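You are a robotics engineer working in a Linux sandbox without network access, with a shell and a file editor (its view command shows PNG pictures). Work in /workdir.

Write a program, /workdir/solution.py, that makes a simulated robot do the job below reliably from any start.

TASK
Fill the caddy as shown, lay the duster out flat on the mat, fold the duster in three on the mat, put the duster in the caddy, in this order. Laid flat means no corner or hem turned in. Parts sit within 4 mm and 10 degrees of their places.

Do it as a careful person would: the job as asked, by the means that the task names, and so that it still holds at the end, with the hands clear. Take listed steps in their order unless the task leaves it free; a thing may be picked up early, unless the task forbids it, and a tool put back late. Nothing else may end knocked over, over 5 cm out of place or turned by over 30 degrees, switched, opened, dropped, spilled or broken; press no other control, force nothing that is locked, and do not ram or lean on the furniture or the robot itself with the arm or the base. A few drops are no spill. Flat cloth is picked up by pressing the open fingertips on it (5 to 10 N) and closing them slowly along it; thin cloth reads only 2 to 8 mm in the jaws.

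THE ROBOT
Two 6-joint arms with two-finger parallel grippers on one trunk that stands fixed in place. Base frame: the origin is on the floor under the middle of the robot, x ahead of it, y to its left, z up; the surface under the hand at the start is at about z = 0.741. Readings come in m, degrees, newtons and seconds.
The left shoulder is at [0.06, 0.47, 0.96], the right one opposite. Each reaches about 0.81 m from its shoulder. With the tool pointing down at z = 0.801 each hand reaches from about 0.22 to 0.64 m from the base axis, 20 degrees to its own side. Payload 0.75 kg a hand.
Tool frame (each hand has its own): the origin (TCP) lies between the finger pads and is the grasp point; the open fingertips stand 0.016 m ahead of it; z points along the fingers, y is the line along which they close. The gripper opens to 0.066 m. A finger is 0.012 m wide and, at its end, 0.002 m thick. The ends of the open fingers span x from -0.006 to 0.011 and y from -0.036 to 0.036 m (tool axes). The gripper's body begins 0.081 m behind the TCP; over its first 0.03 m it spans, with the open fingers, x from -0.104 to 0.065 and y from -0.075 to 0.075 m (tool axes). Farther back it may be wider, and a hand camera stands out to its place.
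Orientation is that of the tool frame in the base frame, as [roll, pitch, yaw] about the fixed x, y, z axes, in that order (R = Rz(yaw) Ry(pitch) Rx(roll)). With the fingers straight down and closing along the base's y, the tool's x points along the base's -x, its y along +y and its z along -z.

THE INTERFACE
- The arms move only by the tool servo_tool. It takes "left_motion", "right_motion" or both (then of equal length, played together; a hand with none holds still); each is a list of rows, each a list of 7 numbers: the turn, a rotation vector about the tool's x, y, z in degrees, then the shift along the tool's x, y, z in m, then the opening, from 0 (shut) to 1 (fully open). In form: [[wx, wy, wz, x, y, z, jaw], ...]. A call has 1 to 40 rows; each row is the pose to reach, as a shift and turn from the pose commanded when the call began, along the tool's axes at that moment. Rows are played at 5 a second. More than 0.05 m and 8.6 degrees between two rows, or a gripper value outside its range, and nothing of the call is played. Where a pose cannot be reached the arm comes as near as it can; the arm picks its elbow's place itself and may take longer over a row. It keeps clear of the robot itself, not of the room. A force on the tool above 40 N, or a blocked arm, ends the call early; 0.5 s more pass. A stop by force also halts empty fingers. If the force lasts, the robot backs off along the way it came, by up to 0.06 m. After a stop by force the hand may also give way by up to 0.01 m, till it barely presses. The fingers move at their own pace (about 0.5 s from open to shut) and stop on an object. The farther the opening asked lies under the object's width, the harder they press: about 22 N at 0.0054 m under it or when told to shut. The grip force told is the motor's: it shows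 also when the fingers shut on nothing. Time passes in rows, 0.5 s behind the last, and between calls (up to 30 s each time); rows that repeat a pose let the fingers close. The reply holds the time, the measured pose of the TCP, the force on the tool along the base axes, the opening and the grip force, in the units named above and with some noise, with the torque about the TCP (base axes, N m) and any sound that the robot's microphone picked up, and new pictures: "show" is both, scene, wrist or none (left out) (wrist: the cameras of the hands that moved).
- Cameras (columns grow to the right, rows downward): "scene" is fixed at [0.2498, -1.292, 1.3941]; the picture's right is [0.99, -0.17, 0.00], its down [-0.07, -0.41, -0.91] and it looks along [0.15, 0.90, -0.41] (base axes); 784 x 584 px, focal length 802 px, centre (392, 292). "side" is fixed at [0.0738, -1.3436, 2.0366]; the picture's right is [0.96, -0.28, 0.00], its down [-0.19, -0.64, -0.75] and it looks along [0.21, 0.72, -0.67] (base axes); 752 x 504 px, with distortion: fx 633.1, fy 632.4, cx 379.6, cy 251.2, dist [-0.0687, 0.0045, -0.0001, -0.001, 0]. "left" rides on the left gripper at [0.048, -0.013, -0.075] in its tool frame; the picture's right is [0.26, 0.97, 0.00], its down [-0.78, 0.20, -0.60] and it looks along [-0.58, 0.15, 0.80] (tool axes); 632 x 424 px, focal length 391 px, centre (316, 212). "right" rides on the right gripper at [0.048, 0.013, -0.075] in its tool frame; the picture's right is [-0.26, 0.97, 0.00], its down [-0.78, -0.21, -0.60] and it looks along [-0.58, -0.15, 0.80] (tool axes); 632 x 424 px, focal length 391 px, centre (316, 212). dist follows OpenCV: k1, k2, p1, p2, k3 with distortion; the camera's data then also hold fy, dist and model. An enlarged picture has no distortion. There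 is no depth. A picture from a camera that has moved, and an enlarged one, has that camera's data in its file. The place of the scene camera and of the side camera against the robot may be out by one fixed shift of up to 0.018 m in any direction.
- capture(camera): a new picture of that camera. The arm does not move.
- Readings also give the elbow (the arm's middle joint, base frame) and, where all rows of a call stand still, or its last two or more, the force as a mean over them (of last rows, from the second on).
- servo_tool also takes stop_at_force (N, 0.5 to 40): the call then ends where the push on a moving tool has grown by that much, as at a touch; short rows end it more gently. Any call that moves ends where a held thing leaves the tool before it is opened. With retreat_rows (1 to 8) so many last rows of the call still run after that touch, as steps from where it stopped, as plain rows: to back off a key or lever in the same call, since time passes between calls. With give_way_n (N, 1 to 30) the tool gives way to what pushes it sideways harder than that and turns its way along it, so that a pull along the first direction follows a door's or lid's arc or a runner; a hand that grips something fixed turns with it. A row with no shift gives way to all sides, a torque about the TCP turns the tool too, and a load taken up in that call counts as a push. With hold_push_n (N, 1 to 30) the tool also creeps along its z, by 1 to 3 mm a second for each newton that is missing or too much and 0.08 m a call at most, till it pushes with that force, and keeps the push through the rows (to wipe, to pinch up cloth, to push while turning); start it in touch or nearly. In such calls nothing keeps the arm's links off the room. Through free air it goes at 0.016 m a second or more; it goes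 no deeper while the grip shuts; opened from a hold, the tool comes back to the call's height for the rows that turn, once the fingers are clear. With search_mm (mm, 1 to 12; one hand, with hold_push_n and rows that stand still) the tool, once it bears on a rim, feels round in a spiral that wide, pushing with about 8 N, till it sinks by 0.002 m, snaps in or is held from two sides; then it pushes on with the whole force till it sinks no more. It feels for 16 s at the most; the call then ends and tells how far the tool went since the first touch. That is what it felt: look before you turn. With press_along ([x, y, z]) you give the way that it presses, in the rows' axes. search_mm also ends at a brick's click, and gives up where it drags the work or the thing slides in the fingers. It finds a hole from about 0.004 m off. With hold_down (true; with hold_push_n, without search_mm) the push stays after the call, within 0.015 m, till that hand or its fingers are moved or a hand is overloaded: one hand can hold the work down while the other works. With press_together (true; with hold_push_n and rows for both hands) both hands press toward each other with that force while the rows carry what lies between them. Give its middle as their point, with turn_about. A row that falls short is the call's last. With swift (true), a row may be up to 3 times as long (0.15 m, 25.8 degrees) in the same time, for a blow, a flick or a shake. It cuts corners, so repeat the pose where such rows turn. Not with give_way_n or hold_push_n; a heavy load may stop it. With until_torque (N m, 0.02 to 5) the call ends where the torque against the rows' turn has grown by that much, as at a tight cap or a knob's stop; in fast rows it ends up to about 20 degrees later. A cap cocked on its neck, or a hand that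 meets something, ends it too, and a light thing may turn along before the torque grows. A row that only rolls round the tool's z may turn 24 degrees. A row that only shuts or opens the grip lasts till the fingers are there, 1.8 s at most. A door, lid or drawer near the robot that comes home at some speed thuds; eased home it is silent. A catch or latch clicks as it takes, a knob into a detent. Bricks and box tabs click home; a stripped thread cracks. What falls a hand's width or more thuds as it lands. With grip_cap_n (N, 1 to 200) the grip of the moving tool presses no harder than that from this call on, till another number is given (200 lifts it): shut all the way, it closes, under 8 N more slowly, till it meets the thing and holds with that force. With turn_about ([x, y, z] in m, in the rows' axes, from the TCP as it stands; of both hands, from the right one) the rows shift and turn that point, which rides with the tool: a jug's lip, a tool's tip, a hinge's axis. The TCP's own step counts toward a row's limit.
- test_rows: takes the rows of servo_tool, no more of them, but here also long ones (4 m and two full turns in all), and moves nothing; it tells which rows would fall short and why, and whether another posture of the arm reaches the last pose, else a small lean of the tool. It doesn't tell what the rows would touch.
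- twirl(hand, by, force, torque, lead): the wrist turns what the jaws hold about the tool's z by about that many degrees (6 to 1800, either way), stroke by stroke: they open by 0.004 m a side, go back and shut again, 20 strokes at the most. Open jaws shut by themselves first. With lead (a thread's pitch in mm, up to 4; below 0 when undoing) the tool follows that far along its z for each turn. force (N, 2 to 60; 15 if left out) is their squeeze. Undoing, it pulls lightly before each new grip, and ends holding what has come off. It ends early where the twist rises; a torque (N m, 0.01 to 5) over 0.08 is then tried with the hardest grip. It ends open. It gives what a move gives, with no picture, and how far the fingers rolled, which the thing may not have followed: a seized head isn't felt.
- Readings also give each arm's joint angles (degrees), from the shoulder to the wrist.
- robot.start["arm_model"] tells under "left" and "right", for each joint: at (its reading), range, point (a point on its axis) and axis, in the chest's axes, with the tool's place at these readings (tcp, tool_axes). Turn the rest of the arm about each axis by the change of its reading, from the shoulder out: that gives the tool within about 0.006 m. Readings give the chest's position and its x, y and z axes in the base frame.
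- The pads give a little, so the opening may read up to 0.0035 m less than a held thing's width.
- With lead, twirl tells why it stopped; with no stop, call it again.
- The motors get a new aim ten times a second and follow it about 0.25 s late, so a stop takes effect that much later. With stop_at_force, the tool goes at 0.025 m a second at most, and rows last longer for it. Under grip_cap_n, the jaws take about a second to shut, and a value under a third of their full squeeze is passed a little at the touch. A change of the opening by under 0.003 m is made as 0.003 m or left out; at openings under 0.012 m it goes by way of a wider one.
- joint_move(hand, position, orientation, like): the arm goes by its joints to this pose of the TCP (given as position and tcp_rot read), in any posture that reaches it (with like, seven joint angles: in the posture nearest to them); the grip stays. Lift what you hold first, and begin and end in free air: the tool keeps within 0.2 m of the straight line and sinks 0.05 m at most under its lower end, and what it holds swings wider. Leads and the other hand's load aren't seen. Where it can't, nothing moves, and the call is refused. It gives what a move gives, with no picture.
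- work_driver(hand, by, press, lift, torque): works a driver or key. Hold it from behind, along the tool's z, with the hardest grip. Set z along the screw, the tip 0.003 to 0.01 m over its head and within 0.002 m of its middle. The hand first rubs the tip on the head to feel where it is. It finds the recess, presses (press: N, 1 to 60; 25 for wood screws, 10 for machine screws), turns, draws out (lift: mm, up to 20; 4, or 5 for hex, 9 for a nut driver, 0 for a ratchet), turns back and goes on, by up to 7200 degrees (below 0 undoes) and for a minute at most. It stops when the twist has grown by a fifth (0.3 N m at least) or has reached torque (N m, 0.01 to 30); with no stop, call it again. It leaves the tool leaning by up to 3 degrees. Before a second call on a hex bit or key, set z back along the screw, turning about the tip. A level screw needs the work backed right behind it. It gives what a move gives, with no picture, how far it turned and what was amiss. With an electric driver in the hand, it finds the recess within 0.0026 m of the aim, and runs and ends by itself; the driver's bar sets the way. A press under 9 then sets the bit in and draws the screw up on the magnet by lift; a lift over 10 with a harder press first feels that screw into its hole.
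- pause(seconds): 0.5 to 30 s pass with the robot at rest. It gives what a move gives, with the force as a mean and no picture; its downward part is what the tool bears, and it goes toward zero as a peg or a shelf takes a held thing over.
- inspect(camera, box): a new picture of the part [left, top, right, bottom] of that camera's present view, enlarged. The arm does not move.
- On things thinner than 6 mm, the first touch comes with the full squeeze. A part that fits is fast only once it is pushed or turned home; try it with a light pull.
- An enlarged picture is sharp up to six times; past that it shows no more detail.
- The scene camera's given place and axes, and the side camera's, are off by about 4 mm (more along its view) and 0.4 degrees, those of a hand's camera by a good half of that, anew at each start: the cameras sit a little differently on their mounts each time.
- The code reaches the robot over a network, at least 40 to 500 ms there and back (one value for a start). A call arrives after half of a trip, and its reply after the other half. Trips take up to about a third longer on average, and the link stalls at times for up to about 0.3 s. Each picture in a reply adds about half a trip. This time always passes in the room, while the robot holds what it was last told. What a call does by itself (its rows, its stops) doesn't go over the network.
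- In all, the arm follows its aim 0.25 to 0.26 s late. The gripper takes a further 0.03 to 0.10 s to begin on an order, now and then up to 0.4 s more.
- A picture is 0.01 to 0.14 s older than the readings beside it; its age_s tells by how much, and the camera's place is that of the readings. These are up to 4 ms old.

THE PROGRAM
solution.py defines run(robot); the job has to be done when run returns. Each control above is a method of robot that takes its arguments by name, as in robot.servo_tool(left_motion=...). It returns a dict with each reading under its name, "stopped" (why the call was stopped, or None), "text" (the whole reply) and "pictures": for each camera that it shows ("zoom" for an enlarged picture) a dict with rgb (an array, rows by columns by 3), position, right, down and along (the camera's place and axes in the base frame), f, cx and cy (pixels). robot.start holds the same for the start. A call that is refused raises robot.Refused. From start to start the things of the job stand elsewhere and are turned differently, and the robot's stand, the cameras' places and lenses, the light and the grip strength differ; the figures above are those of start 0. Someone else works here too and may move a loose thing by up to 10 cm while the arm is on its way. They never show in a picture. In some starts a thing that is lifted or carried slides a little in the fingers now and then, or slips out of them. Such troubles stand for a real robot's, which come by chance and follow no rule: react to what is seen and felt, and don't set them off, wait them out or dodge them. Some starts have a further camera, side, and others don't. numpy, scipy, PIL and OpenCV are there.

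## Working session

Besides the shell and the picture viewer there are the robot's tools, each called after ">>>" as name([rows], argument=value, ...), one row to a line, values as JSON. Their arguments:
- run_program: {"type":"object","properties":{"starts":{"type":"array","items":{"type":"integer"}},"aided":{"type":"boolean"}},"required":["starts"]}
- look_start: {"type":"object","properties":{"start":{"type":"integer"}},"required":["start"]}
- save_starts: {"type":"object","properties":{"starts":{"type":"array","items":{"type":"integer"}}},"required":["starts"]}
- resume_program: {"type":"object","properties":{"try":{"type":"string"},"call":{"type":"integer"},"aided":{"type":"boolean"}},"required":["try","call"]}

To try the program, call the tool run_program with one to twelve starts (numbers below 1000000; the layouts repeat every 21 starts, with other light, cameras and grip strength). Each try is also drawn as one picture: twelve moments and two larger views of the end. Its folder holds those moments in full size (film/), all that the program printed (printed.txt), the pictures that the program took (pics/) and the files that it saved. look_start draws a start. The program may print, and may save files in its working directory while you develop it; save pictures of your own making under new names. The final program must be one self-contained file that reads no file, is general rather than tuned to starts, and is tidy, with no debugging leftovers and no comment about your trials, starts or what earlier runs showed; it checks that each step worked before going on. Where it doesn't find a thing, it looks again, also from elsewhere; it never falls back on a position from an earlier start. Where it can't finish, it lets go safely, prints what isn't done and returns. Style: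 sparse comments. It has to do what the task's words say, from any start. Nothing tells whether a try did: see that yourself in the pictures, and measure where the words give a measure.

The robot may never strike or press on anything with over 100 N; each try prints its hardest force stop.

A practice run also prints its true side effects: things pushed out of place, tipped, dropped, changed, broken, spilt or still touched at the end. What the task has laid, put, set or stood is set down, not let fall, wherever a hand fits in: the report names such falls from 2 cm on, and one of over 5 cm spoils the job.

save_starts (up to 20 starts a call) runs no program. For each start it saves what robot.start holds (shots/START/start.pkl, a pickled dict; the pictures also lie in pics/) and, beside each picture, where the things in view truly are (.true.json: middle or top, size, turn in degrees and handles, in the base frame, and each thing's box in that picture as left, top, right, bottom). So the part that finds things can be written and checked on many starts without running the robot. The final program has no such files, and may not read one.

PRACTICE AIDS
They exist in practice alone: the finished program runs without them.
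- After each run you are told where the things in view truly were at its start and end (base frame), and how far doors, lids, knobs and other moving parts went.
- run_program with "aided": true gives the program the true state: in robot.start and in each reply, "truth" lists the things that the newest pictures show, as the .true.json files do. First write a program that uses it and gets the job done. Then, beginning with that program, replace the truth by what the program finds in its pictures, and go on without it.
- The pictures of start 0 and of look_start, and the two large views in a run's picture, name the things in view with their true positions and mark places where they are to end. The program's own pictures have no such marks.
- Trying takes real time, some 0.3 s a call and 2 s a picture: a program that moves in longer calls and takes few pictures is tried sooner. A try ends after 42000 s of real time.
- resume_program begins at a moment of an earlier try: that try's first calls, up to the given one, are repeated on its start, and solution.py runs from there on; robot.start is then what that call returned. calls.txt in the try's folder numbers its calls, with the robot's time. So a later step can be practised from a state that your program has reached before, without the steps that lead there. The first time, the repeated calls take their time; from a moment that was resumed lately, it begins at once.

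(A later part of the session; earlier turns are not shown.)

```bash
cd /workdir && sed -n 520,980p solution.py
```

```text
            peak = ndimage.gaussian_filter1d(profile, 4, order=1).argmax(-1)
            self.pixels.append(pixels + out * steps[peak, None])

    def edges(self, mount):
        c, C = self.eye
        local = (self.corners - c - C @ mount[3:]) @ C @ turn(mount[:3])
        uv = local[..., :2] / local[..., 2:] * self.view.f + self.view.centre
        along = np.diff(uv, axis=1)
        return uv[:, :-1], along, unit(along[..., ::-1] * [1, -1])

    def misses(self, mount):
        start, _, out = self.edges(mount)
        return ((np.array(self.pixels) - start[:, :, None]) * out[:, :, None]).sum(-1).ravel()


class Survey:
    """Fits the mat's place, the joints' offsets and the cameras' mounts to the mat's border."""

    def __init__(self, rig, mat):
        self.rig, self.mat, self.sights, self.tips = rig, np.array(mat, float), [], []

    def add(self, view, source):
        edge, outer = mat_border(view)
        if len(edge) >= 15:
            self.sights.append((view, source, edge, outer))

    def sides(self, view, edge, outer):
        local = lambda pixels: (view.onto(pixels, MAT_TOP)[:, :2] - self.mat[:2]) @ planar(self.mat[2])
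        here = local(edge)
        outward = local(outer) - here
        beyond = np.abs(here) - MAT_HALF
        cost = np.abs(beyond) + np.maximum(beyond[:, ::-1], 0) + 0.1 * (unit(outward) * np.sign(here) < 0.5)
        axis = cost.argmin(1)
        rows = np.arange(len(axis))
        keep = cost[rows, axis] < 0.08
        return axis[keep], np.sign(here[rows, axis])[keep], edge[keep]

    def solve(self, scales=(15.0, 4.0, 1.0)):
        rig = self.rig
        names = list(rig.fixed)
        start = np.r_[self.mat[:2], np.radians(self.mat[2]),
                      np.ravel([np.r_[arm.offset, arm.mount] for arm in rig.arms]),
                      np.ravel([rig.fixed[name] for name in names]), np.zeros(6 * len(self.sights))]
        spread = np.r_[1, 1, 1, np.tile(np.r_[np.radians([1.2, 0.8, 0.9, 3, 1.5, 2.5]), [0.003] * 3, 0.0015, 0.0015, 0.003], 2),
                       np.tile([0.006] * 3 + [0.012] * 3, len(names))]
        first = len(spread)
        spread = np.r_[spread, np.full(6 * len(self.sights), np.radians(0.1))]
        prior = np.r_[start[:3], np.zeros(len(start) - 3)]

        def columns(i):
            source = self.sights[i][1]
            if source in names:
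                return np.r_[0:3, 27 + 6 * names.index(source) + np.arange(6)]
            return np.r_[0:3, 3 + 12 * rig.arms.index(source) + np.arange(12), first + 6 * i + np.arange(6)]

        def misses(i, x, match=None):
            view, source = self.sights[i][:2]
            if source in names:
                view.move(x[3:])
            else:
                view.correct(source, x[3:9] + x[15:], x[9:15])
            if match is None:
                return None
            axis, sign, edge = match
            points = view.onto(edge, MAT_TOP)
            local = (points[:, :2] - x[:2]) @ planar(np.degrees(x[2]))
            return (local[np.arange(len(axis)), axis] * sign - MAT_HALF[axis]) * 390 / np.linalg.norm(points - view.c, axis=1)

        def pull(own, misses, scale):
            r = misses(x[own])
            J = np.stack([misses(x[own] + 1e-5 * e) - r for e in np.eye(len(own))], 1) / 1e-5
            weight = 0.1 / scale ** 2 / (1 + (r / scale) ** 2)
            H[np.ix_(own, own)] += J.T @ (J * weight[:, None])
            g[own] += J.T @ (r * weight)

        x = start
        for scale in np.repeat(scales, 4):
            H, g = np.diag(spread ** -2.0), (x - prior) / spread ** 2
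            self.mat = np.r_[x[:2], np.degrees(x[2])]
            for i, (view, _, edge, outer) in enumerate(self.sights):
                own = columns(i)
                misses(i, x[own])
                match = self.sides(view, edge, outer)
                pull(own, lambda y: misses(i, y, match), scale)
            for k, tips in enumerate(self.tips):
                pull(9 + 12 * k + np.arange(6), tips.misses, 0.6 * scale)
            x = x - np.linalg.solve(H, g)
        self.mat = np.r_[x[:2], np.degrees(x[2])]
        for k, arm in enumerate(rig.arms):
            arm.offset, arm.mount = x[3 + 12 * k:9 + 12 * k], x[9 + 12 * k:15 + 12 * k]
        for k, name in enumerate(names):
            rig.fixed[name] = x[27 + 6 * k:33 + 6 * k]


def eye_pose(arm, eye, facing, lean, bank=0.0):
    """The tool's pose that puts the hand's camera at `eye`."""
    R = tool(facing, lean) @ turn([np.radians(bank), 0, 0])
    return np.asarray(eye, float) - R @ arm.eye[0], R


def find_mat(rig):
    views = {name: rig.view(name, picture) for name, picture in rig.robot.start["pictures"].items()}
    stations = [(0.30, 0.20, -10), (0.25, 0.40, -40)]
    while (mat := rough_mat(views.values())) is None:
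        if not stations:
            raise Failed("the mat was not found")
        x, y, facing = stations.pop(0)
        rig.play({arm: arm.path(eye_pose(arm, [x, arm.side * y, 1.2], arm.side * facing, -5), rest=1) for arm in rig.arms})
        views = {name: rig.look(name) for name in views}
    return views, mat


def survey_bench(rig):
    """The mat's place, and what each hand saw while the arms and cameras were calibrated on it."""
    views, mat = find_mat(rig)
    survey = Survey(rig, mat)
    for name, view in views.items():
        survey.add(view, name if name in rig.fixed else getattr(rig, name))
    # Camera's place from the mat's near edge and from its middle line, height, facing, lean.
    stations = [(0.04, 0.19, 0.40, 0, -18), (0.20, 0.33, 0.33, -65, -14), (0.00, 0.16, 0.24, -45, 2),
                (0.13, 0.15, 0.20, 75, -5), (0.12, 0.30, 0.20, -5, 8), (-0.01, 0.34, 0.30, -30, -10)]
    seen = {arm: [] for arm in rig.arms}
    for dx, dy, height, facing, lean in stations:
        paths = {}
        for arm in rig.arms:
            eye = np.array([mat[0] - MAT_HALF[0] + dx, mat[1] + arm.side * dy, BENCH + height + 0.04])
            p, R = eye_pose(arm, eye, arm.side * facing, lean)
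            while arm.stretch(p, R) > 0.55:
                p[:2] += 0.01 * unit(arm.shoulder[:2] - p[:2])
            paths[arm] = arm.path((p, R), rest=1)
        rig.play(paths)
        for arm in rig.arms:
            seen[arm].append(rig.look(arm.name))
            survey.add(seen[arm][-1], arm)
    survey.tips = [Fingertips(arm, seen[arm]) for arm in rig.arms]
    survey.solve()
    cloth = grid(survey.mat, MAT_HALF - 0.02, 0.01, MAT_TOP)
    for arm in rig.arms:
        colours = np.vstack([view.sample(blurred(view.rgb, 2), cloth).reshape(-1, 3) for view in seen[arm] + [views[arm.name]]])
        balance = np.float32(MAT_RGB / np.median(colours[is_green(colours, 0.06)], 0))
        for view in seen[arm]:
            view.rgb, view.gain = view.rgb * balance, view.gain * balance
        rig.gain[arm.name] = seen[arm][0].gain
    return survey.mat, seen


# Each material from shade to light, with the camera balanced on the mat.
PALETTE = {
    "bench": [(70, 64, 49), (130, 122, 103), (182, 173, 151), (235, 225, 200)],
    "mat": [(30, 42, 32), (60, 80, 65), (80, 105, 85), (115, 137, 119), (160, 178, 160)],
    "grey": [(8, 8, 8), (66, 67, 69), (150, 151, 150), (280, 280, 275)],
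    "duster": [(60, 48, 14), (140, 118, 44), (199, 172, 60), (245, 215, 85), (200, 176, 88), (150, 129, 66)],
    "lid": [(26, 50, 37), (50, 84, 66), (67, 119, 93), (105, 160, 132), (94, 132, 114), (42, 68, 56)],
    "amber": [(45, 21, 6), (105, 58, 22), (140, 90, 55)],
    "dark": [(28, 19, 14), (54, 38, 29), (99, 74, 64), (135, 107, 97)],
    "tan": [(70, 51, 30), (124, 94, 60), (186, 148, 101), (290, 250, 178), (223, 190, 130), (160, 129, 80), (105, 80, 44)],
    "caddy": [(50, 31, 18), (115, 79, 50), (198, 143, 98), (260, 190, 133)],
}
# The corners of a finger in the tool's axes, y from the pad outward.
FINGER = np.array([[x, y, z] for xs, ys, z in (((-3, 10), (-1, 3), 17), ((-8, 15), (-1, 10), -4), ((-22, 24), (-1, 36), -60))
                   for x in xs for y in ys]) / 1000


def tint(rgb):
    r, g, b = np.moveaxis(np.log(np.asarray(rgb, np.float32) + 8), -1, 0)
    return np.stack([r - g, 0.8 * (b - g), 0.3 * g], -1)


@lru_cache(4)
def colour_table(gain):
    """For every colour of a camera, how likely each material is; bright colours clip."""
    levels = np.arange(2, 256, 4)
    colours = tint(np.stack(np.meshgrid(levels, levels, levels, indexing="ij"), -1).reshape(-1, 3) * gain)
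    weights = []
    for shades in map(np.array, PALETTE.values()):
        shades = np.vstack([np.geomspace(a, b, 10) for a, b in zip(shades, shades[1:])])
        distance = cKDTree(tint(np.minimum(shades, 254 * np.array(gain)))).query(colours)[0]
        weights.append((1 + (distance / 0.05) ** 2) ** -2.0)
    return dict(zip(PALETTE, np.float32(weights / (np.sum(weights, 0) + 0.01))))


def pick_up(image, pixels):
    pixels = np.clip(pixels, -1e4, 1e4).astype(np.float32)
    return cv2.remap(image, pixels[..., 0], pixels[..., 1], cv2.INTER_LINEAR)


class Sight:
    """A hand's view, sorted by material."""

    def __init__(self, view):
        self.view = view
        self.image = blurred(view.rgb, 0.7)
        index = np.clip(blurred(view.rgb, 1.0) / view.gain / 4, 0, 63).astype(np.int32)
        self.index = index @ np.array([4096, 64, 1], np.int32)
        self.shade = np.log(self.image + 20)
        self.free = np.zeros(self.index.shape, np.float32)
        self.free[4:-4, 4:-4] = 1
        p, R = view.tool
        for side in (1, -1):
            self.hide(p + (FINGER + [0, view.gap / 2, 0]) * [1, side, 1] @ R.T)

    def hide(self, points):
        pixels = np.clip(self.view.project(points), -5e3, 5e3)
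        cv2.fillConvexPoly(self.free, cv2.convexHull(pixels.round().astype(np.int32)), 0)

    def share(self, *materials):
        table = colour_table(tuple(self.view.gain))
        return sum(table[name] for name in materials)[self.index]

    def silhouette(self, points, count=48):
        """Points round the outline of a convex solid, and its outward normals in the picture."""
        pixels = self.view.project(points)
        hull = cv2.convexHull(pixels.astype(np.float32), returnPoints=False)[:, 0]
        hull = np.r_[hull, hull[0]]
        steps = np.diff(pixels[hull], axis=0)
        way = np.r_[0, np.cumsum(np.linalg.norm(steps, axis=1))]
        t = (np.arange(count) + 0.5) / count * way[-1]
        rim = np.stack([np.interp(t, way, points[hull, k]) for k in range(3)], 1)
        return rim, unit(steps[np.clip(np.searchsorted(way, t) - 1, 0, len(steps) - 1)][:, ::-1] * [1, -1])

    def edges(self, rim, normals, shifts, reach, share=None):
        """For each shift of the rim: how much of it shows as an edge, and how much of it is in view."""
        pixels = self.view.project(rim + shifts[:, None])
        inner, outer = pixels - reach * normals, pixels + reach * normals
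        free = pick_up(self.free, inner) * pick_up(self.free, outer)
        step = np.tanh(np.linalg.norm(pick_up(self.shade, inner) - pick_up(self.shade, outer), axis=-1) / 0.45)
        if share is not None:
            inner, outer = pick_up(share, inner - normals), pick_up(share, outer + normals)
            step = 0.5 * (step * (0.3 + 0.7 * inner) + inner - 1.6 * outer)
        return (step * free).mean(1), free.mean(1)


def drum(radius, *heights, centre=(0, 0)):
    return np.array([at(centre + radius * heading(a), z) for z in heights for a in range(0, 360, 10)])


def slab(half, *heights, centre=(0, 0)):
    return np.array([at(np.add(centre, np.multiply(half, s)), z) for z in heights for s in ((1, 1), (-1, 1), (-1, -1), (1, -1))])


def placed(points, place):
    """Points of a thing that is at x, y, z with a yaw."""
    return points @ turn(np.radians(place[3]) * UP).T + place[:3]


def refine(score, place, passes):
    """Grid search about a place; each pass gives the span and step of the shift, then of the yaw."""
    best = 0.0
    for span, step, swing, tick in passes:
        shifts = grid((0, 0), (span, span), step, 0).reshape(-1, 3)
        yaws = place[3] + np.arange(-swing, swing + tick / 2, tick)
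        scores = np.array([score(np.r_[place[:3], yaw], shifts, step) for yaw in yaws])
        k, i = np.unravel_index(scores.argmax(), scores.shape)
        best, place = float(scores[k, i]), np.r_[place[:3] + shifts[i], yaws[k]]
    return best, place


# A last pass that only scores, with an eye for blurred edges.
JUDGE = (0, 0.002, 0, 1)


def reach_for(sight, place, step):
    return max(1.3, 1.2 * step * sight.view.f[0] / norm(place[:3] - sight.view.c))


class Part:
    """A part of the kit, standing or fallen: its size, its looks as convex pieces, and its socket in the caddy."""

    def __init__(self, name, pieces, socket=(0, 0), upright=None):
        self.name, self.pieces, self.socket, self.upright = name, pieces, np.array(socket), upright or self
        self.solid = np.vstack([points for points, _ in pieces])
        self.half, self.height = np.abs(self.solid[:, :2]).max(0), self.solid[:, 2].max()
        self.round = abs(self.half[0] - self.half[1]) < 0.001 and not upright
        self.grip = max(self.height / 2, 0.012) if upright else GRIP
        # How far either way its yaw has to be searched.
        self.swing = 0 if self.round else 180 if self.upright.round else 90
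        self.fallen = [] if upright else [self.on_its_side(yaw) for yaw in ((0,) if self.round else (0, 90))]

    @property
    def waist(self):
        return min(GRIP, self.height - 0.008)

    def on_its_side(self, yaw):
        """The part lying with its top along x and its waist over the origin."""
        axes = turn([0, np.pi / 2, 0]) @ turn(np.radians(yaw) * UP)
        shift = np.array([-self.waist, 0, self.half[yaw // 90]])
        return Part(self.name, [(points @ axes.T + shift, materials) for points, materials in self.pieces], upright=self)

    def reversed(self, place):
        """The place of a lying part with its ends swapped."""
        return place + np.r_[(self.solid[:, 0].max() + self.solid[:, 0].min()) * heading(place[3]), 0, 180]

    def scorer(self, sights, level=None):
        """Tells how well the part shows at a place; of one that is sunk in at a level, only the top counts."""
        pieces = self.pieces[-1:] if level else self.pieces
        shares = [[sight.share(*materials) for _, materials in pieces] for sight in sights]

        def score(place, shifts, step):
            found = seen = 0
            for sight, maps in zip(sights, shares):
                for (points, _), share in zip(pieces, maps):
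                    rim, normals = sight.silhouette(np.maximum(placed(points, place), [-9, -9, level or 0]))
                    shown, free = sight.edges(rim, normals, shifts, reach_for(sight, place, step), share)
                    found, seen = found + shown, seen + free
            return found / (seen + 0.2 * len(pieces))
        return score

    def candidates(self, sights, centre, half, z, count):
        """Places where the part's colours fill its volume."""
        step = 0.003
        points = grid(centre, half, step, z)
        fill, pieces = 1.0, self.pieces if self.fallen else self.pieces[:1]
        for solid, materials in pieces:
            found, seen = 0, 1
            for sight in sights:
                share = sight.share(*materials) * sight.free
                for height in np.linspace(solid[:, 2].min(), solid[:, 2].max(), 4):
                    found = found + sight.view.sample(share, points + height * UP)
                    seen = seen + sight.view.sample(sight.free, points + height * UP)
            fill = fill * blurred(found / seen, 0.5 * self.half[1] / step) ** (1 / len(pieces))
        peaks = (fill == ndimage.maximum_filter(fill, 7)) & (fill > 0.15)
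        return [np.r_[p, 180] for p in points[peaks][np.argsort(-fill[peaks])[:count]]]

    def find(self, sights, centre, half, z):
        """The best place for the part within a patch of the bench, and how well it fits there."""
        score = self.scorer(sights)
        span, step, count = (0.012, 0.002, 8) if self.fallen else (0.03, 0.003, 4)
        fine = [(0.003, 0.0006, min(self.swing, 10), 2), (0.0008, 0.0002, min(self.swing, 2), 0.5)]
        rough = [refine(score, place, [(span, step, self.swing, 10)]) for place in self.candidates(sights, centre, half, z, count)]
        fits = [refine(score, place, fine + [JUDGE]) for _, place in sorted(rough, key=lambda fit: -fit[0])[:3]]
        fit, place = max(fits, key=lambda fit: fit[0], default=(0.0, None))
        if fits and self.swing == 180:
            place = max((refine(score, start, fine) for start in (place, self.reversed(place))), key=lambda fit: fit[0])[1]
        return fit, place


GRIP = 0.030
PLAY = 0.0004
BOTTLE = np.vstack([drum(0.015, 0.0, 0.056), drum(0.009, 0.069)])
STICK = np.vstack([drum(0.008, 0.0, 0.043), drum(0.0048, 0.05)])
# In the leaflet's order.
PARTS = [
    Part("oil bottle", [(BOTTLE, ("amber", "caddy")), (drum(0.010, 0.071, 0.083), ("grey",))], (0.118, 0.068)),
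    Part("dark stick", [(STICK, ("dark",))], (0.054, 0.068)),
    Part("pale stick", [(STICK, ("tan",))], (0.004, 0.068)),
    Part("cork block", [(slab((0.022, 0.012), 0.0, 0.036), ("tan",))], (-0.052, 0.068)),
    Part("beeswax tin", [(drum(0.023, 0.023, 0.034), ("lid",))], (-0.120, 0.068)),
]
CADDY_HALF = np.array([0.163, 0.102])
CADDY_TOP = BENCH + 0.030
TRAY_FLOOR = BENCH + 0.006
TRAY, TRAY_HALF = np.array([0.0, -0.032]), np.array([0.156, 0.063])


def caddy_rims():
    """Points on the edges of the caddy's top, and the way across each."""
    loops = [slab(CADDY_HALF, 0), slab(TRAY_HALF, 0, centre=TRAY)]
    for part in PARTS:
        loops.append(drum(part.half[0] + PLAY, 0, centre=part.socket) if part.round else slab(part.half[::-1] + PLAY, 0, centre=part.socket))
    points, across = [], []
    for loop in loops:
        for a, b in zip(loop, np.roll(loop, -1, 0)):
            count = 1 if len(loop) > 4 else int(np.clip(norm(b - a) / 0.004, 5, 30))
            points += [a + (b - a) * (k + 0.5) / count for k in range(count)]
            across += [np.cross(unit(b - a), UP)] * count
    return np.array(points), np.array(across)


def caddy_scorer(sights):
    points, across = caddy_rims()

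    def score(place, shifts, step):
        found = seen = 0
        rim, along = placed(points, place), placed(points + 0.001 * np.cross(across, UP), place)
        for sight in sights:
            normals = unit(sight.view.project(along) - sight.view.project(rim))[:, ::-1] * [1, -1]
            shown, free = sight.edges(rim, normals, shifts, reach_for(sight, place, step))
            found, seen = found + shown, seen + free
        return found / (seen + 0.05)
    return score


def fit_caddy(sights, centre, last):
    """The caddy's place: about where it last was, or where its colour fills its outline."""
    points = grid(centre, (0.37, 0.40), 0.005, CADDY_TOP)
    votes = sum(sight.view.sample((sight.share("caddy") + 0.5 * sight.share("duster") - 0.4) * sight.free, points) for sight in sights)
    covers = sorted(rectangles(votes, points, CADDY_HALF, range(-60, 61, 5)), key=lambda fit: -fit[0])
    starts = [np.r_[x, y, CADDY_TOP, yaw] for _, (x, y, yaw) in covers[:3]] + [last] * (last is not None)
    passes = [(0.03, 0.003, 3, 1.5), (0.004, 0.001, 1.5, 0.5), (0.001, 0.00025, 0.4, 0.1), (0, 0.001, 0, 1)]
    return max((refine(caddy_scorer(sights), start, passes) for start in starts), key=lambda fit: fit[0])


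PAD = np.array([0.0035, 0.0, 0.006])
SOCKET_DEPTH = 0.016
ENTRY = 0.0065
LIKELY, SURE = 0.30, 0.45


def park(arm):
    return at([0.27, 0.36 * arm.side], 0.96), tool(0), 1.0


def go(rig, arm, *stops, **options):
    """Move one hand, and the other out of its way."""
    other = rig.arms[arm is rig.left]
    path = arm.path(*stops, **options)
    if min(room(row, other.aim) for row in path) < 0.05:
        rig.move(other, park(other))
    rig.play({arm: path})


def viewpoint(arm, centre, half, z, beside):
    """The pose from which a hand sees a whole patch past its fingers, as near and as steeply as can be."""
    centre = np.asarray(centre, float)[:2]
    points = grid((0, 0), (1, 1), 0.5, 0).reshape(-1, 3) * at(half, 0) + at(centre, z)
    lens, margins = arm.lens
    home = bearing(arm.shoulder[:2] - centre)
    options = []
    for way, back, height in product((home, 180 + wrap(home - 180) / 2, 180), np.arange(0.05, 0.4, 0.05), np.arange(0.26, 0.5, 0.05)):
        eye = at(centre + back * heading(way), z + height)
        tilt = np.degrees(np.arctan2(back, height))
        for facing, lean in product(way + 180 - arm.side * np.arange(-10, 31, 10), tilt - np.arange(15, 46, 6)):
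            p, R = eye_pose(arm, eye, facing, lean)
            if 0.25 < arm.stretch(p, R) < 0.555 and p[0] > 0.2 and beside(p):
                local = (points - eye) @ R @ arm.eye[1] @ turn(arm.mount[:3])
                pixels = local[:, :2] / local[:, 2:] * lens.f + lens.centre
                margin = (values(margins, pixels) - np.abs(pixels - pixels.clip(0, margins.shape[::-1])).sum(1)).min()
                options.append((min(margin, 10) - 0.15 * tilt - 10 * height, (p, R, 1.0)))
    for _, pose in sorted(options, key=lambda option: -option[0]):
        if arm.within_limits(*pose[:2]):
            return pose
    raise Mishap(f"the {arm.name} hand cannot look there")


def gaze(rig, patches, z=MAT_TOP):
    """Look at {arm: (centre, half)}; two hands keep to their sides, and one with nothing to see stands back."""
    middle = np.mean([centre[1] for centre, _ in patches.values()])
    poses = {arm: park(arm) for arm in rig.arms}
    for arm, patch in patches.items():
        poses[arm] = viewpoint(arm, *patch, z, lambda p: len(patches) == 1 or (p[1] - middle) * arm.side > 0.14)
    paths = {arm: arm.path(pose, speed=0.22, rest=1) for arm, pose in poses.items()}
    for arm, other in (rig.arms, rig.arms[::-1]):
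        if len(paths) == 2 and min(room(row, other.aim) for row in paths[arm]) < 0.02:
            rig.play({other: paths.pop(other)})
    rig.play(paths)
    return [Sight(rig.look(arm.name)) for arm in patches]


class Hold:
    """How a hand holds a part: the lean of the tool, and the part's foot and yaw from it."""

    def __init__(self, arm, part, lean, twist):
        self.arm, self.part, self.lean, self.twist = arm, part, lean, twist
        self.width = 2 * part.half[0 if twist % 180 else 1]
        self.offset = tool(0, lean) @ PAD - part.grip * UP
        self.drop, self.looks = 0.0, None

    def pose(self, foot, facing, tilt=(0, 0)):
        """The tool's pose; the part's top may lean by `tilt` degrees along and across the facing."""
        axes = turn(np.radians(facing) * UP) @ turn(np.radians([-tilt[1], tilt[0], 0]))
        return np.asarray(foot)[:3] - axes @ self.offset, axes @ tool(0, self.lean)
```

```bash
cd /workdir && sed -n 980,1440p solution.py
```

```text
        return np.asarray(foot)[:3] - axes @ self.offset, axes @ tool(0, self.lean)

    def frame(self):
        p, R = self.arm.pose
        return p, R @ tool(0, self.lean).T

    def place(self):
        p, axes = self.frame()
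        return np.r_[p + axes @ self.offset, bearing(axes[:, 0]) + self.twist]

    def measure(self, place):
        origin, axes = self.frame()
        self.offset[[0, 2]] = (axes.T @ (place[:3] - origin))[[0, 2]]

    def remember(self, sight):
        """Keep the looks of the part's top, which stays put in the hand's picture as long as the grip holds."""
        top = np.maximum(self.part.pieces[-1][0] * [0.85, 0.85, 1], [-9, -9, self.part.height - 0.008])
        shown = sight.free > 0
        sight.hide(placed(top, self.place()))
        mask = shown & (sight.free == 0)
        self.looks = (mask, tint(blurred(sight.view.rgb, 2)[mask])) if mask.sum() > 300 else None

    def has_slid(self, sight):
        """Whether the part hangs much lower in the fingers than when it was gripped; the hold is put right if so."""
        drops = np.arange(-0.004, self.part.height - self.part.grip + 0.012, 0.002)
        shifts = np.array([[x, 0, self.drop - drop] for drop in drops for x in np.arange(-0.004, 0.005, 0.002)])
        fits = self.part.scorer([sight])(self.place(), shifts @ self.frame()[1].T, 0.002)
        slight = self.drop - shifts[:, 2] < 0.009
        if self.looks and np.median(np.linalg.norm(tint(blurred(sight.view.rgb, 2)[self.looks[0]]) - self.looks[1], axis=1)) > 0.33:
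            fits[slight] = -1
        if self.drop or fits.max() > fits[slight].max() + 0.05:
            self.offset += shifts[fits.argmax()]
            self.drop -= shifts[fits.argmax(), 2]
        return self.drop > 0.009

    def jaw(self, spare):
        return min(1.0, (self.width + 2 * spare) / OPENING)

    @property
    def firm(self):
        return abs(self.arm.gap - self.width) < 0.005

    def check(self):
        if not self.firm:
            raise Mishap(f"the {self.part.name} is not in the hand")


class Probe:
    """Feels a held part into its socket: the elbow rests, the shoulder only sinks, and the light joints steer."""

    def __init__(self, rig, hold, socket, facing):
        self.rig, self.hold, self.arm, self.socket, self.facing = rig, hold, hold.arm, socket, facing
        self.axes = turn(np.radians(facing) * UP)
        self.bank = -np.degrees(np.arcsin(0.055 + 0.0018 / hold.part.half[0]))
        rig.move(self.arm, *(hold.pose(socket + self.axes @ [0, ENTRY + y, z], facing, (0, self.bank))
                             for y, z in ((0.009, 0.032), (0.004, 0.015))), speed=0.05, spin=25)
        hold.check()
        self.told = self.arm.inverse(*self.arm.told, self.arm.q)
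        sag, friction = self.arm.drag(self.arm.q)
        self.friction = friction * self.arm.play[:, 1]
        self.bias = sag + self.arm.play[:, 0]
        self.usual = self.lag = self.bias[1] + self.friction[1]

    @property
    def foot(self):
        return self.axes.T @ (self.hold.place()[:3] - self.socket)

    def joints(self, foot, bank):
        """The joints that put the foot there with the elbow as it is; the part may pitch a little."""
        arm, foot = self.arm, self.socket + self.axes @ foot
        p, R = self.hold.pose(foot, self.facing, (0, bank))
        q, free, weight = arm.q.copy(), [0, 1, 3, 4, 5], np.repeat([1.0, 0.02], 3)
        for _ in range(4):
            p1, R1, axes, points = arm.chain(q + arm.offset)
            tip = p1 + R1 @ R.T @ (foot - p)
            J = np.vstack([np.cross(axes, tip - points).T, axes.T])[:, free]
            q[free] += np.linalg.lstsq(weight[:, None] * J, weight * np.r_[foot - tip, turn_of(R @ R1.T)], rcond=None)[0]
        return q

    def step(self, spots, lead, share=0.5, bank=None):
        """Steer the foot through the spots with the shoulder `lead` degrees ahead; returns the share of that by which it sank."""
        arm, bank = self.arm, self.bank if bank is None else bank
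        height, drop = self.foot[2], np.radians(lead) * norm((self.socket - arm.shoulder)[:2])
        aim, slip, rows = arm.aim_q, arm.slip, []
        for t, spot in zip(np.arange(1, len(spots) + 1) / len(spots), spots):
            q = self.joints(at(spot, height - t * share * drop), self.bank + t * (bank - self.bank))
            slip = np.clip(slip + 3.0 * (q - aim) / self.friction, -1, 1)
            slip[1:3] = 1, arm.slip[2]
            aim, told = q, q + self.bias + slip * self.friction
            told[1:3] = max(self.told[1], q[1] + self.lag + np.radians(lead) * (1 - share)), self.told[2]
            self.told = told
            rows.append((arm.forward(told), arm.jaw, q, slip))
        if not self.rig.send(self.rig.subdivide({arm: rows})):
            raise Mishap(f"the {self.hold.part.name} was stopped on its way in")
        self.hold.check()
        self.bank = bank
        arm.aim_q = np.r_[aim[0], arm.q[1:3], aim[3:]]
        return (height - self.foot[2]) / drop

    def touch(self):
        """Lower the part till its low edge is in the socket or on the rim; returns the height of the rim."""
        blocked = 0
        for _ in range(14):
            high = self.foot[2] > 0.007
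            sank = self.step([(0, ENTRY)], *((0.5, 1.0) if high else (0.35,)))
            if high:
                self.lag = np.clip(self.told[1] - self.arm.q[1], self.usual - 0.009, self.usual + 0.009)
                self.bias += (self.arm.aim_q - self.arm.q) * (self.foot[2] > 0.004)
            blocked = blocked + 1 if sank < 0.4 else 0
            if blocked > 2 * high or self.foot[2] < -0.0025:
                break
        return max(self.foot[2], -0.002)

    def engage(self, rim):
        """Slide the low edge against the socket's far wall, which centres the part; returns whether it then sank."""
        spot = np.array([0, ENTRY])
        for end in np.array([[0, -3.5], [1.5, -5], [-1.5, -5], [3, -6.5], [-3, -6.5]]) / 1000:
            back = np.array([end[0], ENTRY])
            self.step(np.vstack([np.linspace(spot, back, 5)[1:] if end[0] else [back], np.linspace(back, end, 6)[1:]]), 0.35)
            spot = end
            for _ in range(3):
                sank = self.step([end], 0.4)
                if rim - self.foot[2] > (0.002 if sank < 0.3 else 0.003):
                    return True
                if sank < 0.3:
                    break
        return False

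    def sink(self, rim):
        """Stand the part upright and press it down, wiggling where it sticks; returns how deep it got."""
        spot, wiggles = self.foot[:2] - [0, 0.0005], [0.0015, 0.0025]
        for _ in range(12):
            upright = self.bank == 0
            if self.step([spot] * (2 - upright), 0.6, bank=min(self.bank + 5.5, 0)) < 0.3 and upright:
                if rim - self.foot[2] > 0.0125 or not wiggles:
                    break
                radius = wiggles.pop(0)
                self.step([spot + radius * heading(a) for a in range(90, 451, 45)] + [spot], 0.5, 0.0)
            if rim - self.foot[2] > SOCKET_DEPTH + 0.001:
                break
        return rim - self.foot[2]

    def seat(self):
        rim = self.touch()
        depth = self.sink(rim) if self.engage(rim) else 0.0
        return depth > 0.010


def within(xy, place, half):
    return (np.abs((xy[:2] - place[:2]) @ planar(place[-1])) < half).all()


class Kit:
    """Brings the parts to their sockets: the left hand stands each on the mat, the right takes it from there."""

    def __init__(self, rig, mat, seen):
        self.rig, self.mat = rig, mat
        self.relay = at([max(mat[0] - MAT_HALF[0] + 0.04, 0.33), 0.0], MAT_TOP)
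        self.places, self.seated, self.upset, self.caddy, self.hold = {}, [], set(), None, None
        for arm in rig.arms:
            clear = np.uint8(Sight(seen[arm][0]).free)
            arm.lens = seen[arm][0], cv2.distanceTransform(clear, cv2.DIST_L2, 3) - cv2.distanceTransform(1 - clear, cv2.DIST_L2, 3)
        sights = [Sight(view) for view in seen[rig.left]]
        for part in PARTS:
            self.note(part, sights, mat[:2] + [-0.04, 0.25], (0.22, 0.36))
        if not self.note_caddy([Sight(view) for view in seen[rig.right]], mat[:2] + [0, -0.37]):
            self.find_caddy()

    @property
    def tray(self):
        return np.r_[placed(at(TRAY, 0), self.caddy), self.caddy[3]]

    def socket(self, part):
        return placed(at(part.socket, 0), self.caddy)

    def seat_of(self, part):
        return np.r_[self.socket(part) - SOCKET_DEPTH * UP, self.caddy[3] + 90]

    def floor(self, xy):
        if self.caddy is not None and within(xy, self.caddy, CADDY_HALF):
            return TRAY_FLOOR if within(xy, self.tray, TRAY_HALF) else CADDY_TOP
        return MAT_TOP if within(xy, self.mat, MAT_HALF) else BENCH

    def shape_of(self, part):
        return next((shape for shape in self.places if shape.upright is part), None)

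    def note(self, part, sights, centre, half):
        """Note where in a patch the part is, and whether it has fallen over; returns how well it shows, or 0."""
        floors = [self.floor(point) for point in grid(centre, half, 0.02, 0).reshape(-1, 3)]
        levels = [self.floor(centre)] if np.ptp(floors) < 0.01 else [min(floors), CADDY_TOP]
        self.places.pop(self.shape_of(part), None)
        fits = []
        for shape, z in product([part] + part.fallen * (part in self.upset), levels):
            fit, place = shape.find(sights, centre, half, z)
            if fit > LIKELY and abs(self.floor(place) - z) < 0.01:
                place[2] = self.floor(place)
                fits.append((*refine(shape.scorer(sights), place, [(0.002, 0.0003, 0 if shape.round else 1.5, 0.5), JUDGE]), shape))
        if not fits:
            return 0.0
        fit, place, shape = max(fits, key=lambda fit: fit[0] + 0.04 * (fit[2] is part))
        self.places[shape] = place
        return fit

    def hide_seated(self, sights):
        for sight, part in product(sights, self.seated):
            sight.hide(np.maximum(placed(part.solid, self.seat_of(part)), [-9, -9, CADDY_TOP]))
        return sights

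    def seek(self, part):
        """Look over the bench, patch by patch, till the part shows clearly; else take the best sign of it."""
        left, right = self.rig.arms
        patches = [(left, self.mat[:2] + [-0.10, 0.38]), (left, self.mat[:2] + [-0.08, 0.15]), (right, self.mat[:2] + [-0.08, -0.08]),
                   (right, self.caddy[:2] + [-0.07, 0.03]), (right, self.caddy[:2] + [0.1, 0.03]), (left, self.mat[:2] + [0.1, 0.3]),
                   (right, self.mat[:2] + [0.1, -0.08]), (left, self.mat[:2] + [-0.05, 0.58])]
        signs = []
        for arm, centre in patches:
            sights = self.hide_seated(gaze(self.rig, {arm: (centre, (0.12, 0.14))}))
            for sight, (other, place) in product(sights, self.places.items()):
                sight.hide(placed(other.solid, place))
            if fit := self.note(part, sights, centre, (0.17, 0.2)):
                shape = self.shape_of(part)
                signs.append((fit, shape, self.places.pop(shape)))
                if fit > SURE:
                    break
        if not signs:
            raise Mishap(f"the {part.name} was not found")
        _, shape, self.places[shape] = max(signs, key=lambda sign: sign[0])

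    def note_caddy(self, sights, centre):
        fit, place = fit_caddy(sights, centre, self.caddy)
        if fit > 0.48:
            self.caddy = place
        return fit > 0.48

    def caddy_views(self):
        """Views in which the caddy was found, one after the other and each from another place."""
        usual = self.mat[:2] + [0, -0.37]
        last = usual if self.caddy is None else self.caddy[:2]
        for centre, half in ((last + [0, 0.03], (0.16, 0.08)), (last, (0.2, 0.14)), (usual + [0, 0.1], (0.2, 0.2)), (usual - [0, 0.1], (0.2, 0.2))):
            sights = gaze(self.rig, {self.rig.right: (centre, half)}, CADDY_TOP + 0.01)
            if self.note_caddy(sights, centre):
                yield sights

    def find_caddy(self):
        if not next(self.caddy_views(), None):
            raise Failed("the caddy was not found")

    def is_seated(self, part):
        # Dark wax stands out least against the caddy's shadows.
        least = 0.145 if "dark" in part.pieces[-1][1] else 0.21
        for sights in islice(self.caddy_views(), 2):
            home, proud = (refine(part.scorer(sights, CADDY_TOP), self.seat_of(part) + [0, 0, rise, 0], [(0.0025, 0.0005, 0, 1), (0, 0.0015, 0, 1)])[0]
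                           for rise in (0, SOCKET_DEPTH))
            if home > max(least, proud - 0.03):
                return True
        return False

    def clearance(self, hold, place, facing):
        """The space between the opened fingers and the other parts."""
        spaces = [0.02]
        for other, spot in self.places.items():
            if other is not hold.part:
                along, across = np.abs((spot - place)[:2] @ planar(facing))
                rise = max(other.height - hold.part.grip + 0.011, 0)
                span = hold.jaw(0.007) * OPENING / 2 + 0.003 + 0.42 * rise
                spaces.append(np.hypot(max(along - 0.008 - 0.22 * rise, 0), max(across - span, 0)) - other.half.max())
        return min(spaces)

    def plan(self, arm, part, goal, ends):
        """The best hold and facing with which to take the part to the goal; `ends` gives the facing there for each twist."""
        place, options = self.places[part], []
        radial = arm.facing(place)
        ways = [(radial + swing, 0) for swing in range(-90, 91, 15)] if part.round else [(place[3] - twist, twist) for twist in ends]
        for facing, twist in ways:
            reach = lambda foot: [foot[:3] + (part.grip + rise) * UP for rise in (-0.03, 0.07)]
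            leans = [arm.lean_for(reach(place), facing), arm.lean_for(reach(goal), ends[twist])]
            if None not in leans:
                hold = Hold(arm, part, max(leans), twist)
                if arm.within_limits(*hold.pose(place, facing)):
                    cost = abs(wrap(facing - radial)) / 90 + hold.lean / 20 - 150 * min(self.clearance(hold, place, facing), 0.012)
                    options.append((cost, hold, facing))
        if not options:
            del self.places[part]
            raise Mishap(f"the {part.name} is out of reach")
        return min(options, key=lambda option: option[0])[1:]

    def take(self, hold, facing):
        """Home in on the part by sight and grip it; returns the facing."""
        rig, arm, part = self.rig, hold.arm, hold.part
        place, above = self.places[part], part.height - part.grip + 0.022
        back = 0.025 + 0.0018 * hold.lean
        go(rig, arm, hold.pose(at(place[:2] - back * heading(facing), place[2] + 0.115 - part.grip), facing) + (1.0,), rest=1)
        for close in (False, True, True, True):
            self.note(part.upright, [Sight(rig.look(arm.name))], place[:2], (0.03, 0.03))
            if part not in self.places:
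                raise Mishap(f"the {part.name} is not where it was")
            # From close by, only one end of a lying part may show.
            if part.swing == 180 and abs(wrap(self.places[part][3] - place[3])) > 90:
                if not close:
                    raise Mishap(f"the {part.name} lies the other way round")
                self.places[part] = part.reversed(self.places[part])
            moved, place = norm((self.places[part] - place)[:2]), self.places[part]
            if not part.round:
                facing += wrap(place[3] - hold.twist - facing, 180)
            if close and moved < 0.004:
                break
            rig.move(arm, hold.pose(place[:3] + above * UP, facing) + (1.0,), speed=0.1)
            rig.settle(arm, within=0.002, tries=1)
        del self.places[part]
        p, R = hold.pose(place, facing)
        rig.move(arm, (p + above * UP, R, hold.jaw(0.007)), (p, R), speed=0.07)
        rig.settle(arm, within=0.0012)
        rig.play({arm: arm.path((None, None, hold.jaw(0.001)), (None, None, 0.0), rows=2)}, touch=True)
        hold.check()
        self.hold = hold
        hold.measure(place)
        if arm is rig.right and part is part.upright:
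            sight = Sight(rig.look(arm.name))
            fit, place = refine(part.scorer([sight]), hold.place(), [(0.004, 0.0004, 0, 1), JUDGE])
            if fit > LIKELY:
                hold.measure(place)
            hold.remember(sight)
        return facing

    def carry(self, hold, *stops, speed=0.15):
        go(self.rig, hold.arm, *(hold.pose(foot, facing) for foot, facing in stops), speed=speed)
        hold.check()

    def let_go(self, hold, rise=0.075):
        arm, self.hold = hold.arm, None
        self.rig.play({arm: arm.path((None, None, hold.jaw(0.006)), rows=1, rest=2)}, touch=True)
        self.rig.move(arm, (arm.aim[0] + 0.02 * UP,), speed=0.05)
        self.rig.move(arm, (arm.aim[0] + (rise - 0.02) * UP,))

    def set_down(self, hold, facing, goal, end, height):
        """Carry the part at this height, and set it down on the mat."""
        arm = hold.arm
        self.carry(hold, (at(hold.place(), height), facing), speed=0.1)
        self.carry(hold, (at(goal, height), end), (goal + 0.025 * UP, end))
        hold.has_slid(Sight(self.rig.look(arm.name)))
        self.carry(hold, (goal + 0.008 * UP, end), speed=0.08)
        self.rig.play({arm: arm.path(hold.pose(goal, end), speed=0.03)}, push={arm: 4})
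        hold.check()
        self.places[hold.part] = np.r_[hold.place()[:2], MAT_TOP, end + hold.twist]
        self.let_go(hold)

    def shift(self, arm, part, goal, ends):
        """Take the part and set it down at the goal, passing over what stands in the way."""
        hold, facing = self.plan(arm, part, goal, ends)
        facing = self.take(hold, facing)
        way = np.linspace(hold.place()[:2], goal[:2], 30)
        things = list(self.places.items()) + [(other, self.seat_of(other)) for other in self.seated]
        tops = [spot[2] + other.height for other, spot in things if np.linalg.norm(way - spot[:2], axis=1).min() < 0.075]
        self.set_down(hold, facing, goal, ends[hold.twist], 0.013 + max(tops + [self.floor(spot) + 0.012 for spot in way]))

    def hand_over(self, part):
        radial, across = self.rig.left.facing(self.relay), self.rig.right.facing(self.relay) + 90
        # The block is left with its length across the right hand's way.
        ends = {0: radial} if part.round else {twist: radial + wrap(across - twist - radial, 180) for twist in (0, 90, 180, 270)}
        self.shift(self.rig.left, part, self.relay, ends)

    def stand_up(self, fallen):
        """Lay a fallen part with its top toward the robot, grip it with the tool leaning back, and pitch it upright."""
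        arm = self.rig.arms[int(self.places[fallen][1] < 0)]
        goal = at([self.relay[0] + 0.02, 0.06 * arm.side], MAT_TOP)
        if norm(self.places[fallen][:3] - goal) > 0.03 or abs(wrap(self.places[fallen][3] - 180)) > 20:
            self.shift(arm, fallen, goal, {0: 180, 180: 0})
        hold = Hold(arm, fallen, -35, 0)
        facing = self.take(hold, self.places[fallen][3])
        self.carry(hold, (at(hold.place(), MAT_TOP + 0.08), facing), speed=0.08)
        standing = Hold(arm, fallen.upright, 55, 0 if abs(hold.width - 2 * fallen.upright.half[1]) < 0.001 else 90)
        standing.offset = turn([0, -np.pi / 2, 0]) @ (hold.offset + [-fallen.upright.waist, 0, fallen.height / 2])
        self.hold = standing
        self.rig.move(arm, standing.pose(goal + 0.07 * UP, 0), spin=25)
        self.set_down(standing, 0, goal, 0, MAT_TOP + 0.03)

    def caddy_sight(self, hold):
        sight = Sight(self.rig.look("right"))
        if hold.has_slid(sight):
            raise Mishap(f"the {hold.part.name} has slid in the fingers")
        sight.hide(placed(hold.part.solid, hold.place()))
        return sight

    def beside(self, hold, rise=0.022):
        """The place next to the socket from which the held part does not hide it."""
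        return placed(at(hold.part.socket + [-0.008 - 0.0007 * hold.lean, 0.022 + hold.part.half[0]], rise), self.caddy), self.caddy[3]

    def aim_at_socket(self, hold):
        """Fit the caddy anew from close by; if it seems to have moved, look for it from higher up first."""
        for least in (0.45, 0.25):
            score = caddy_scorer(self.hide_seated([self.caddy_sight(hold)]))
            fit, place = refine(score, self.caddy, [(0.008, 0.001, 1.5, 0.5), (0.001, 0.0002, 0.4, 0.1)])
            if fit > least:
                self.caddy = place
                return
            self.carry(hold, self.beside(hold, 0.13))
            self.note_caddy([self.caddy_sight(hold)], self.caddy[:2])
            self.carry(hold, self.beside(hold, 0.13), self.beside(hold))
        raise Mishap("the caddy is not where it was")

    def insert(self, part):
        rig, arm = self.rig, self.rig.right
        hold, facing = self.plan(arm, part, self.socket(part), dict.fromkeys([0] if part.round else [90, 270], self.caddy[3]))
        facing = self.take(hold, facing)
        self.carry(hold, (at(hold.place(), self.beside(hold)[0][2]), facing), speed=0.1)
        for attempt in range(3):
            (beside, end), socket = self.beside(hold), self.socket(part)
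            self.carry(hold, (beside + 0.02 * at(heading(end + 90), 0), end), (beside, end))
            self.aim_at_socket(hold)
            if attempt and norm(self.socket(part) - socket) > 0.012:
                break
            if Probe(rig, hold, self.socket(part), self.caddy[3]).seat():
                return self.let_go(hold)
            self.carry(hold, (at(hold.place(), CADDY_TOP + 0.028), end), speed=0.06)
        raise Mishap(f"the {part.name} did not go in")

    def release(self):
        """Set down what is still held, and raise the open hands."""
        hold = self.hold
        if hold and hold.firm:
            facing = hold.place()[3] - hold.twist
            self.set_down(hold, facing, self.relay, hold.arm.facing(self.relay), max(CADDY_TOP + 0.028, hold.place()[2]))
        self.hold = None
        for arm in self.rig.arms:
            self.rig.move(arm, (None, None, max(arm.jaw, min(1.0, (arm.gap + 0.012) / OPENING))), rest=2)
            self.rig.move(arm, (at(arm.aim[0], max(arm.aim[0][2], 0.88)),))

    def bring(self, part):
        if not self.shape_of(part):
            if self.is_seated(part):
                return
            self.seek(part)
        if part not in self.places:
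            self.stand_up(self.shape_of(part))
        if norm(self.places[part][:2] - self.rig.right.shoulder[:2]) > 0.62:
            self.hand_over(part)
        self.insert(part)
        if not self.is_seated(part):
            raise Mishap(f"the {part.name} does not show in its socket")

    def fit_in(self, part):
        for attempt in range(8):
            try:
                if attempt:
                    self.upset.add(part)
                    self.release()
                self.bring(part)
                return self.seated.append(part)
            except Mishap as mishap:
                print(mishap)
        raise Failed(f"the {part.name} is not in the caddy")


SIDE = 0.28
CLOTH = MAT_TOP + 0.002
SCOOP, BITE, FULL_BITE = 0.036, 0.027, 0.032
INSET = BITE / np.sqrt(2)
TWIST = 0.004
WIDE = np.array([0.18, 0.18])
Corner = namedtuple("Corner", "tip inward blunt")
```

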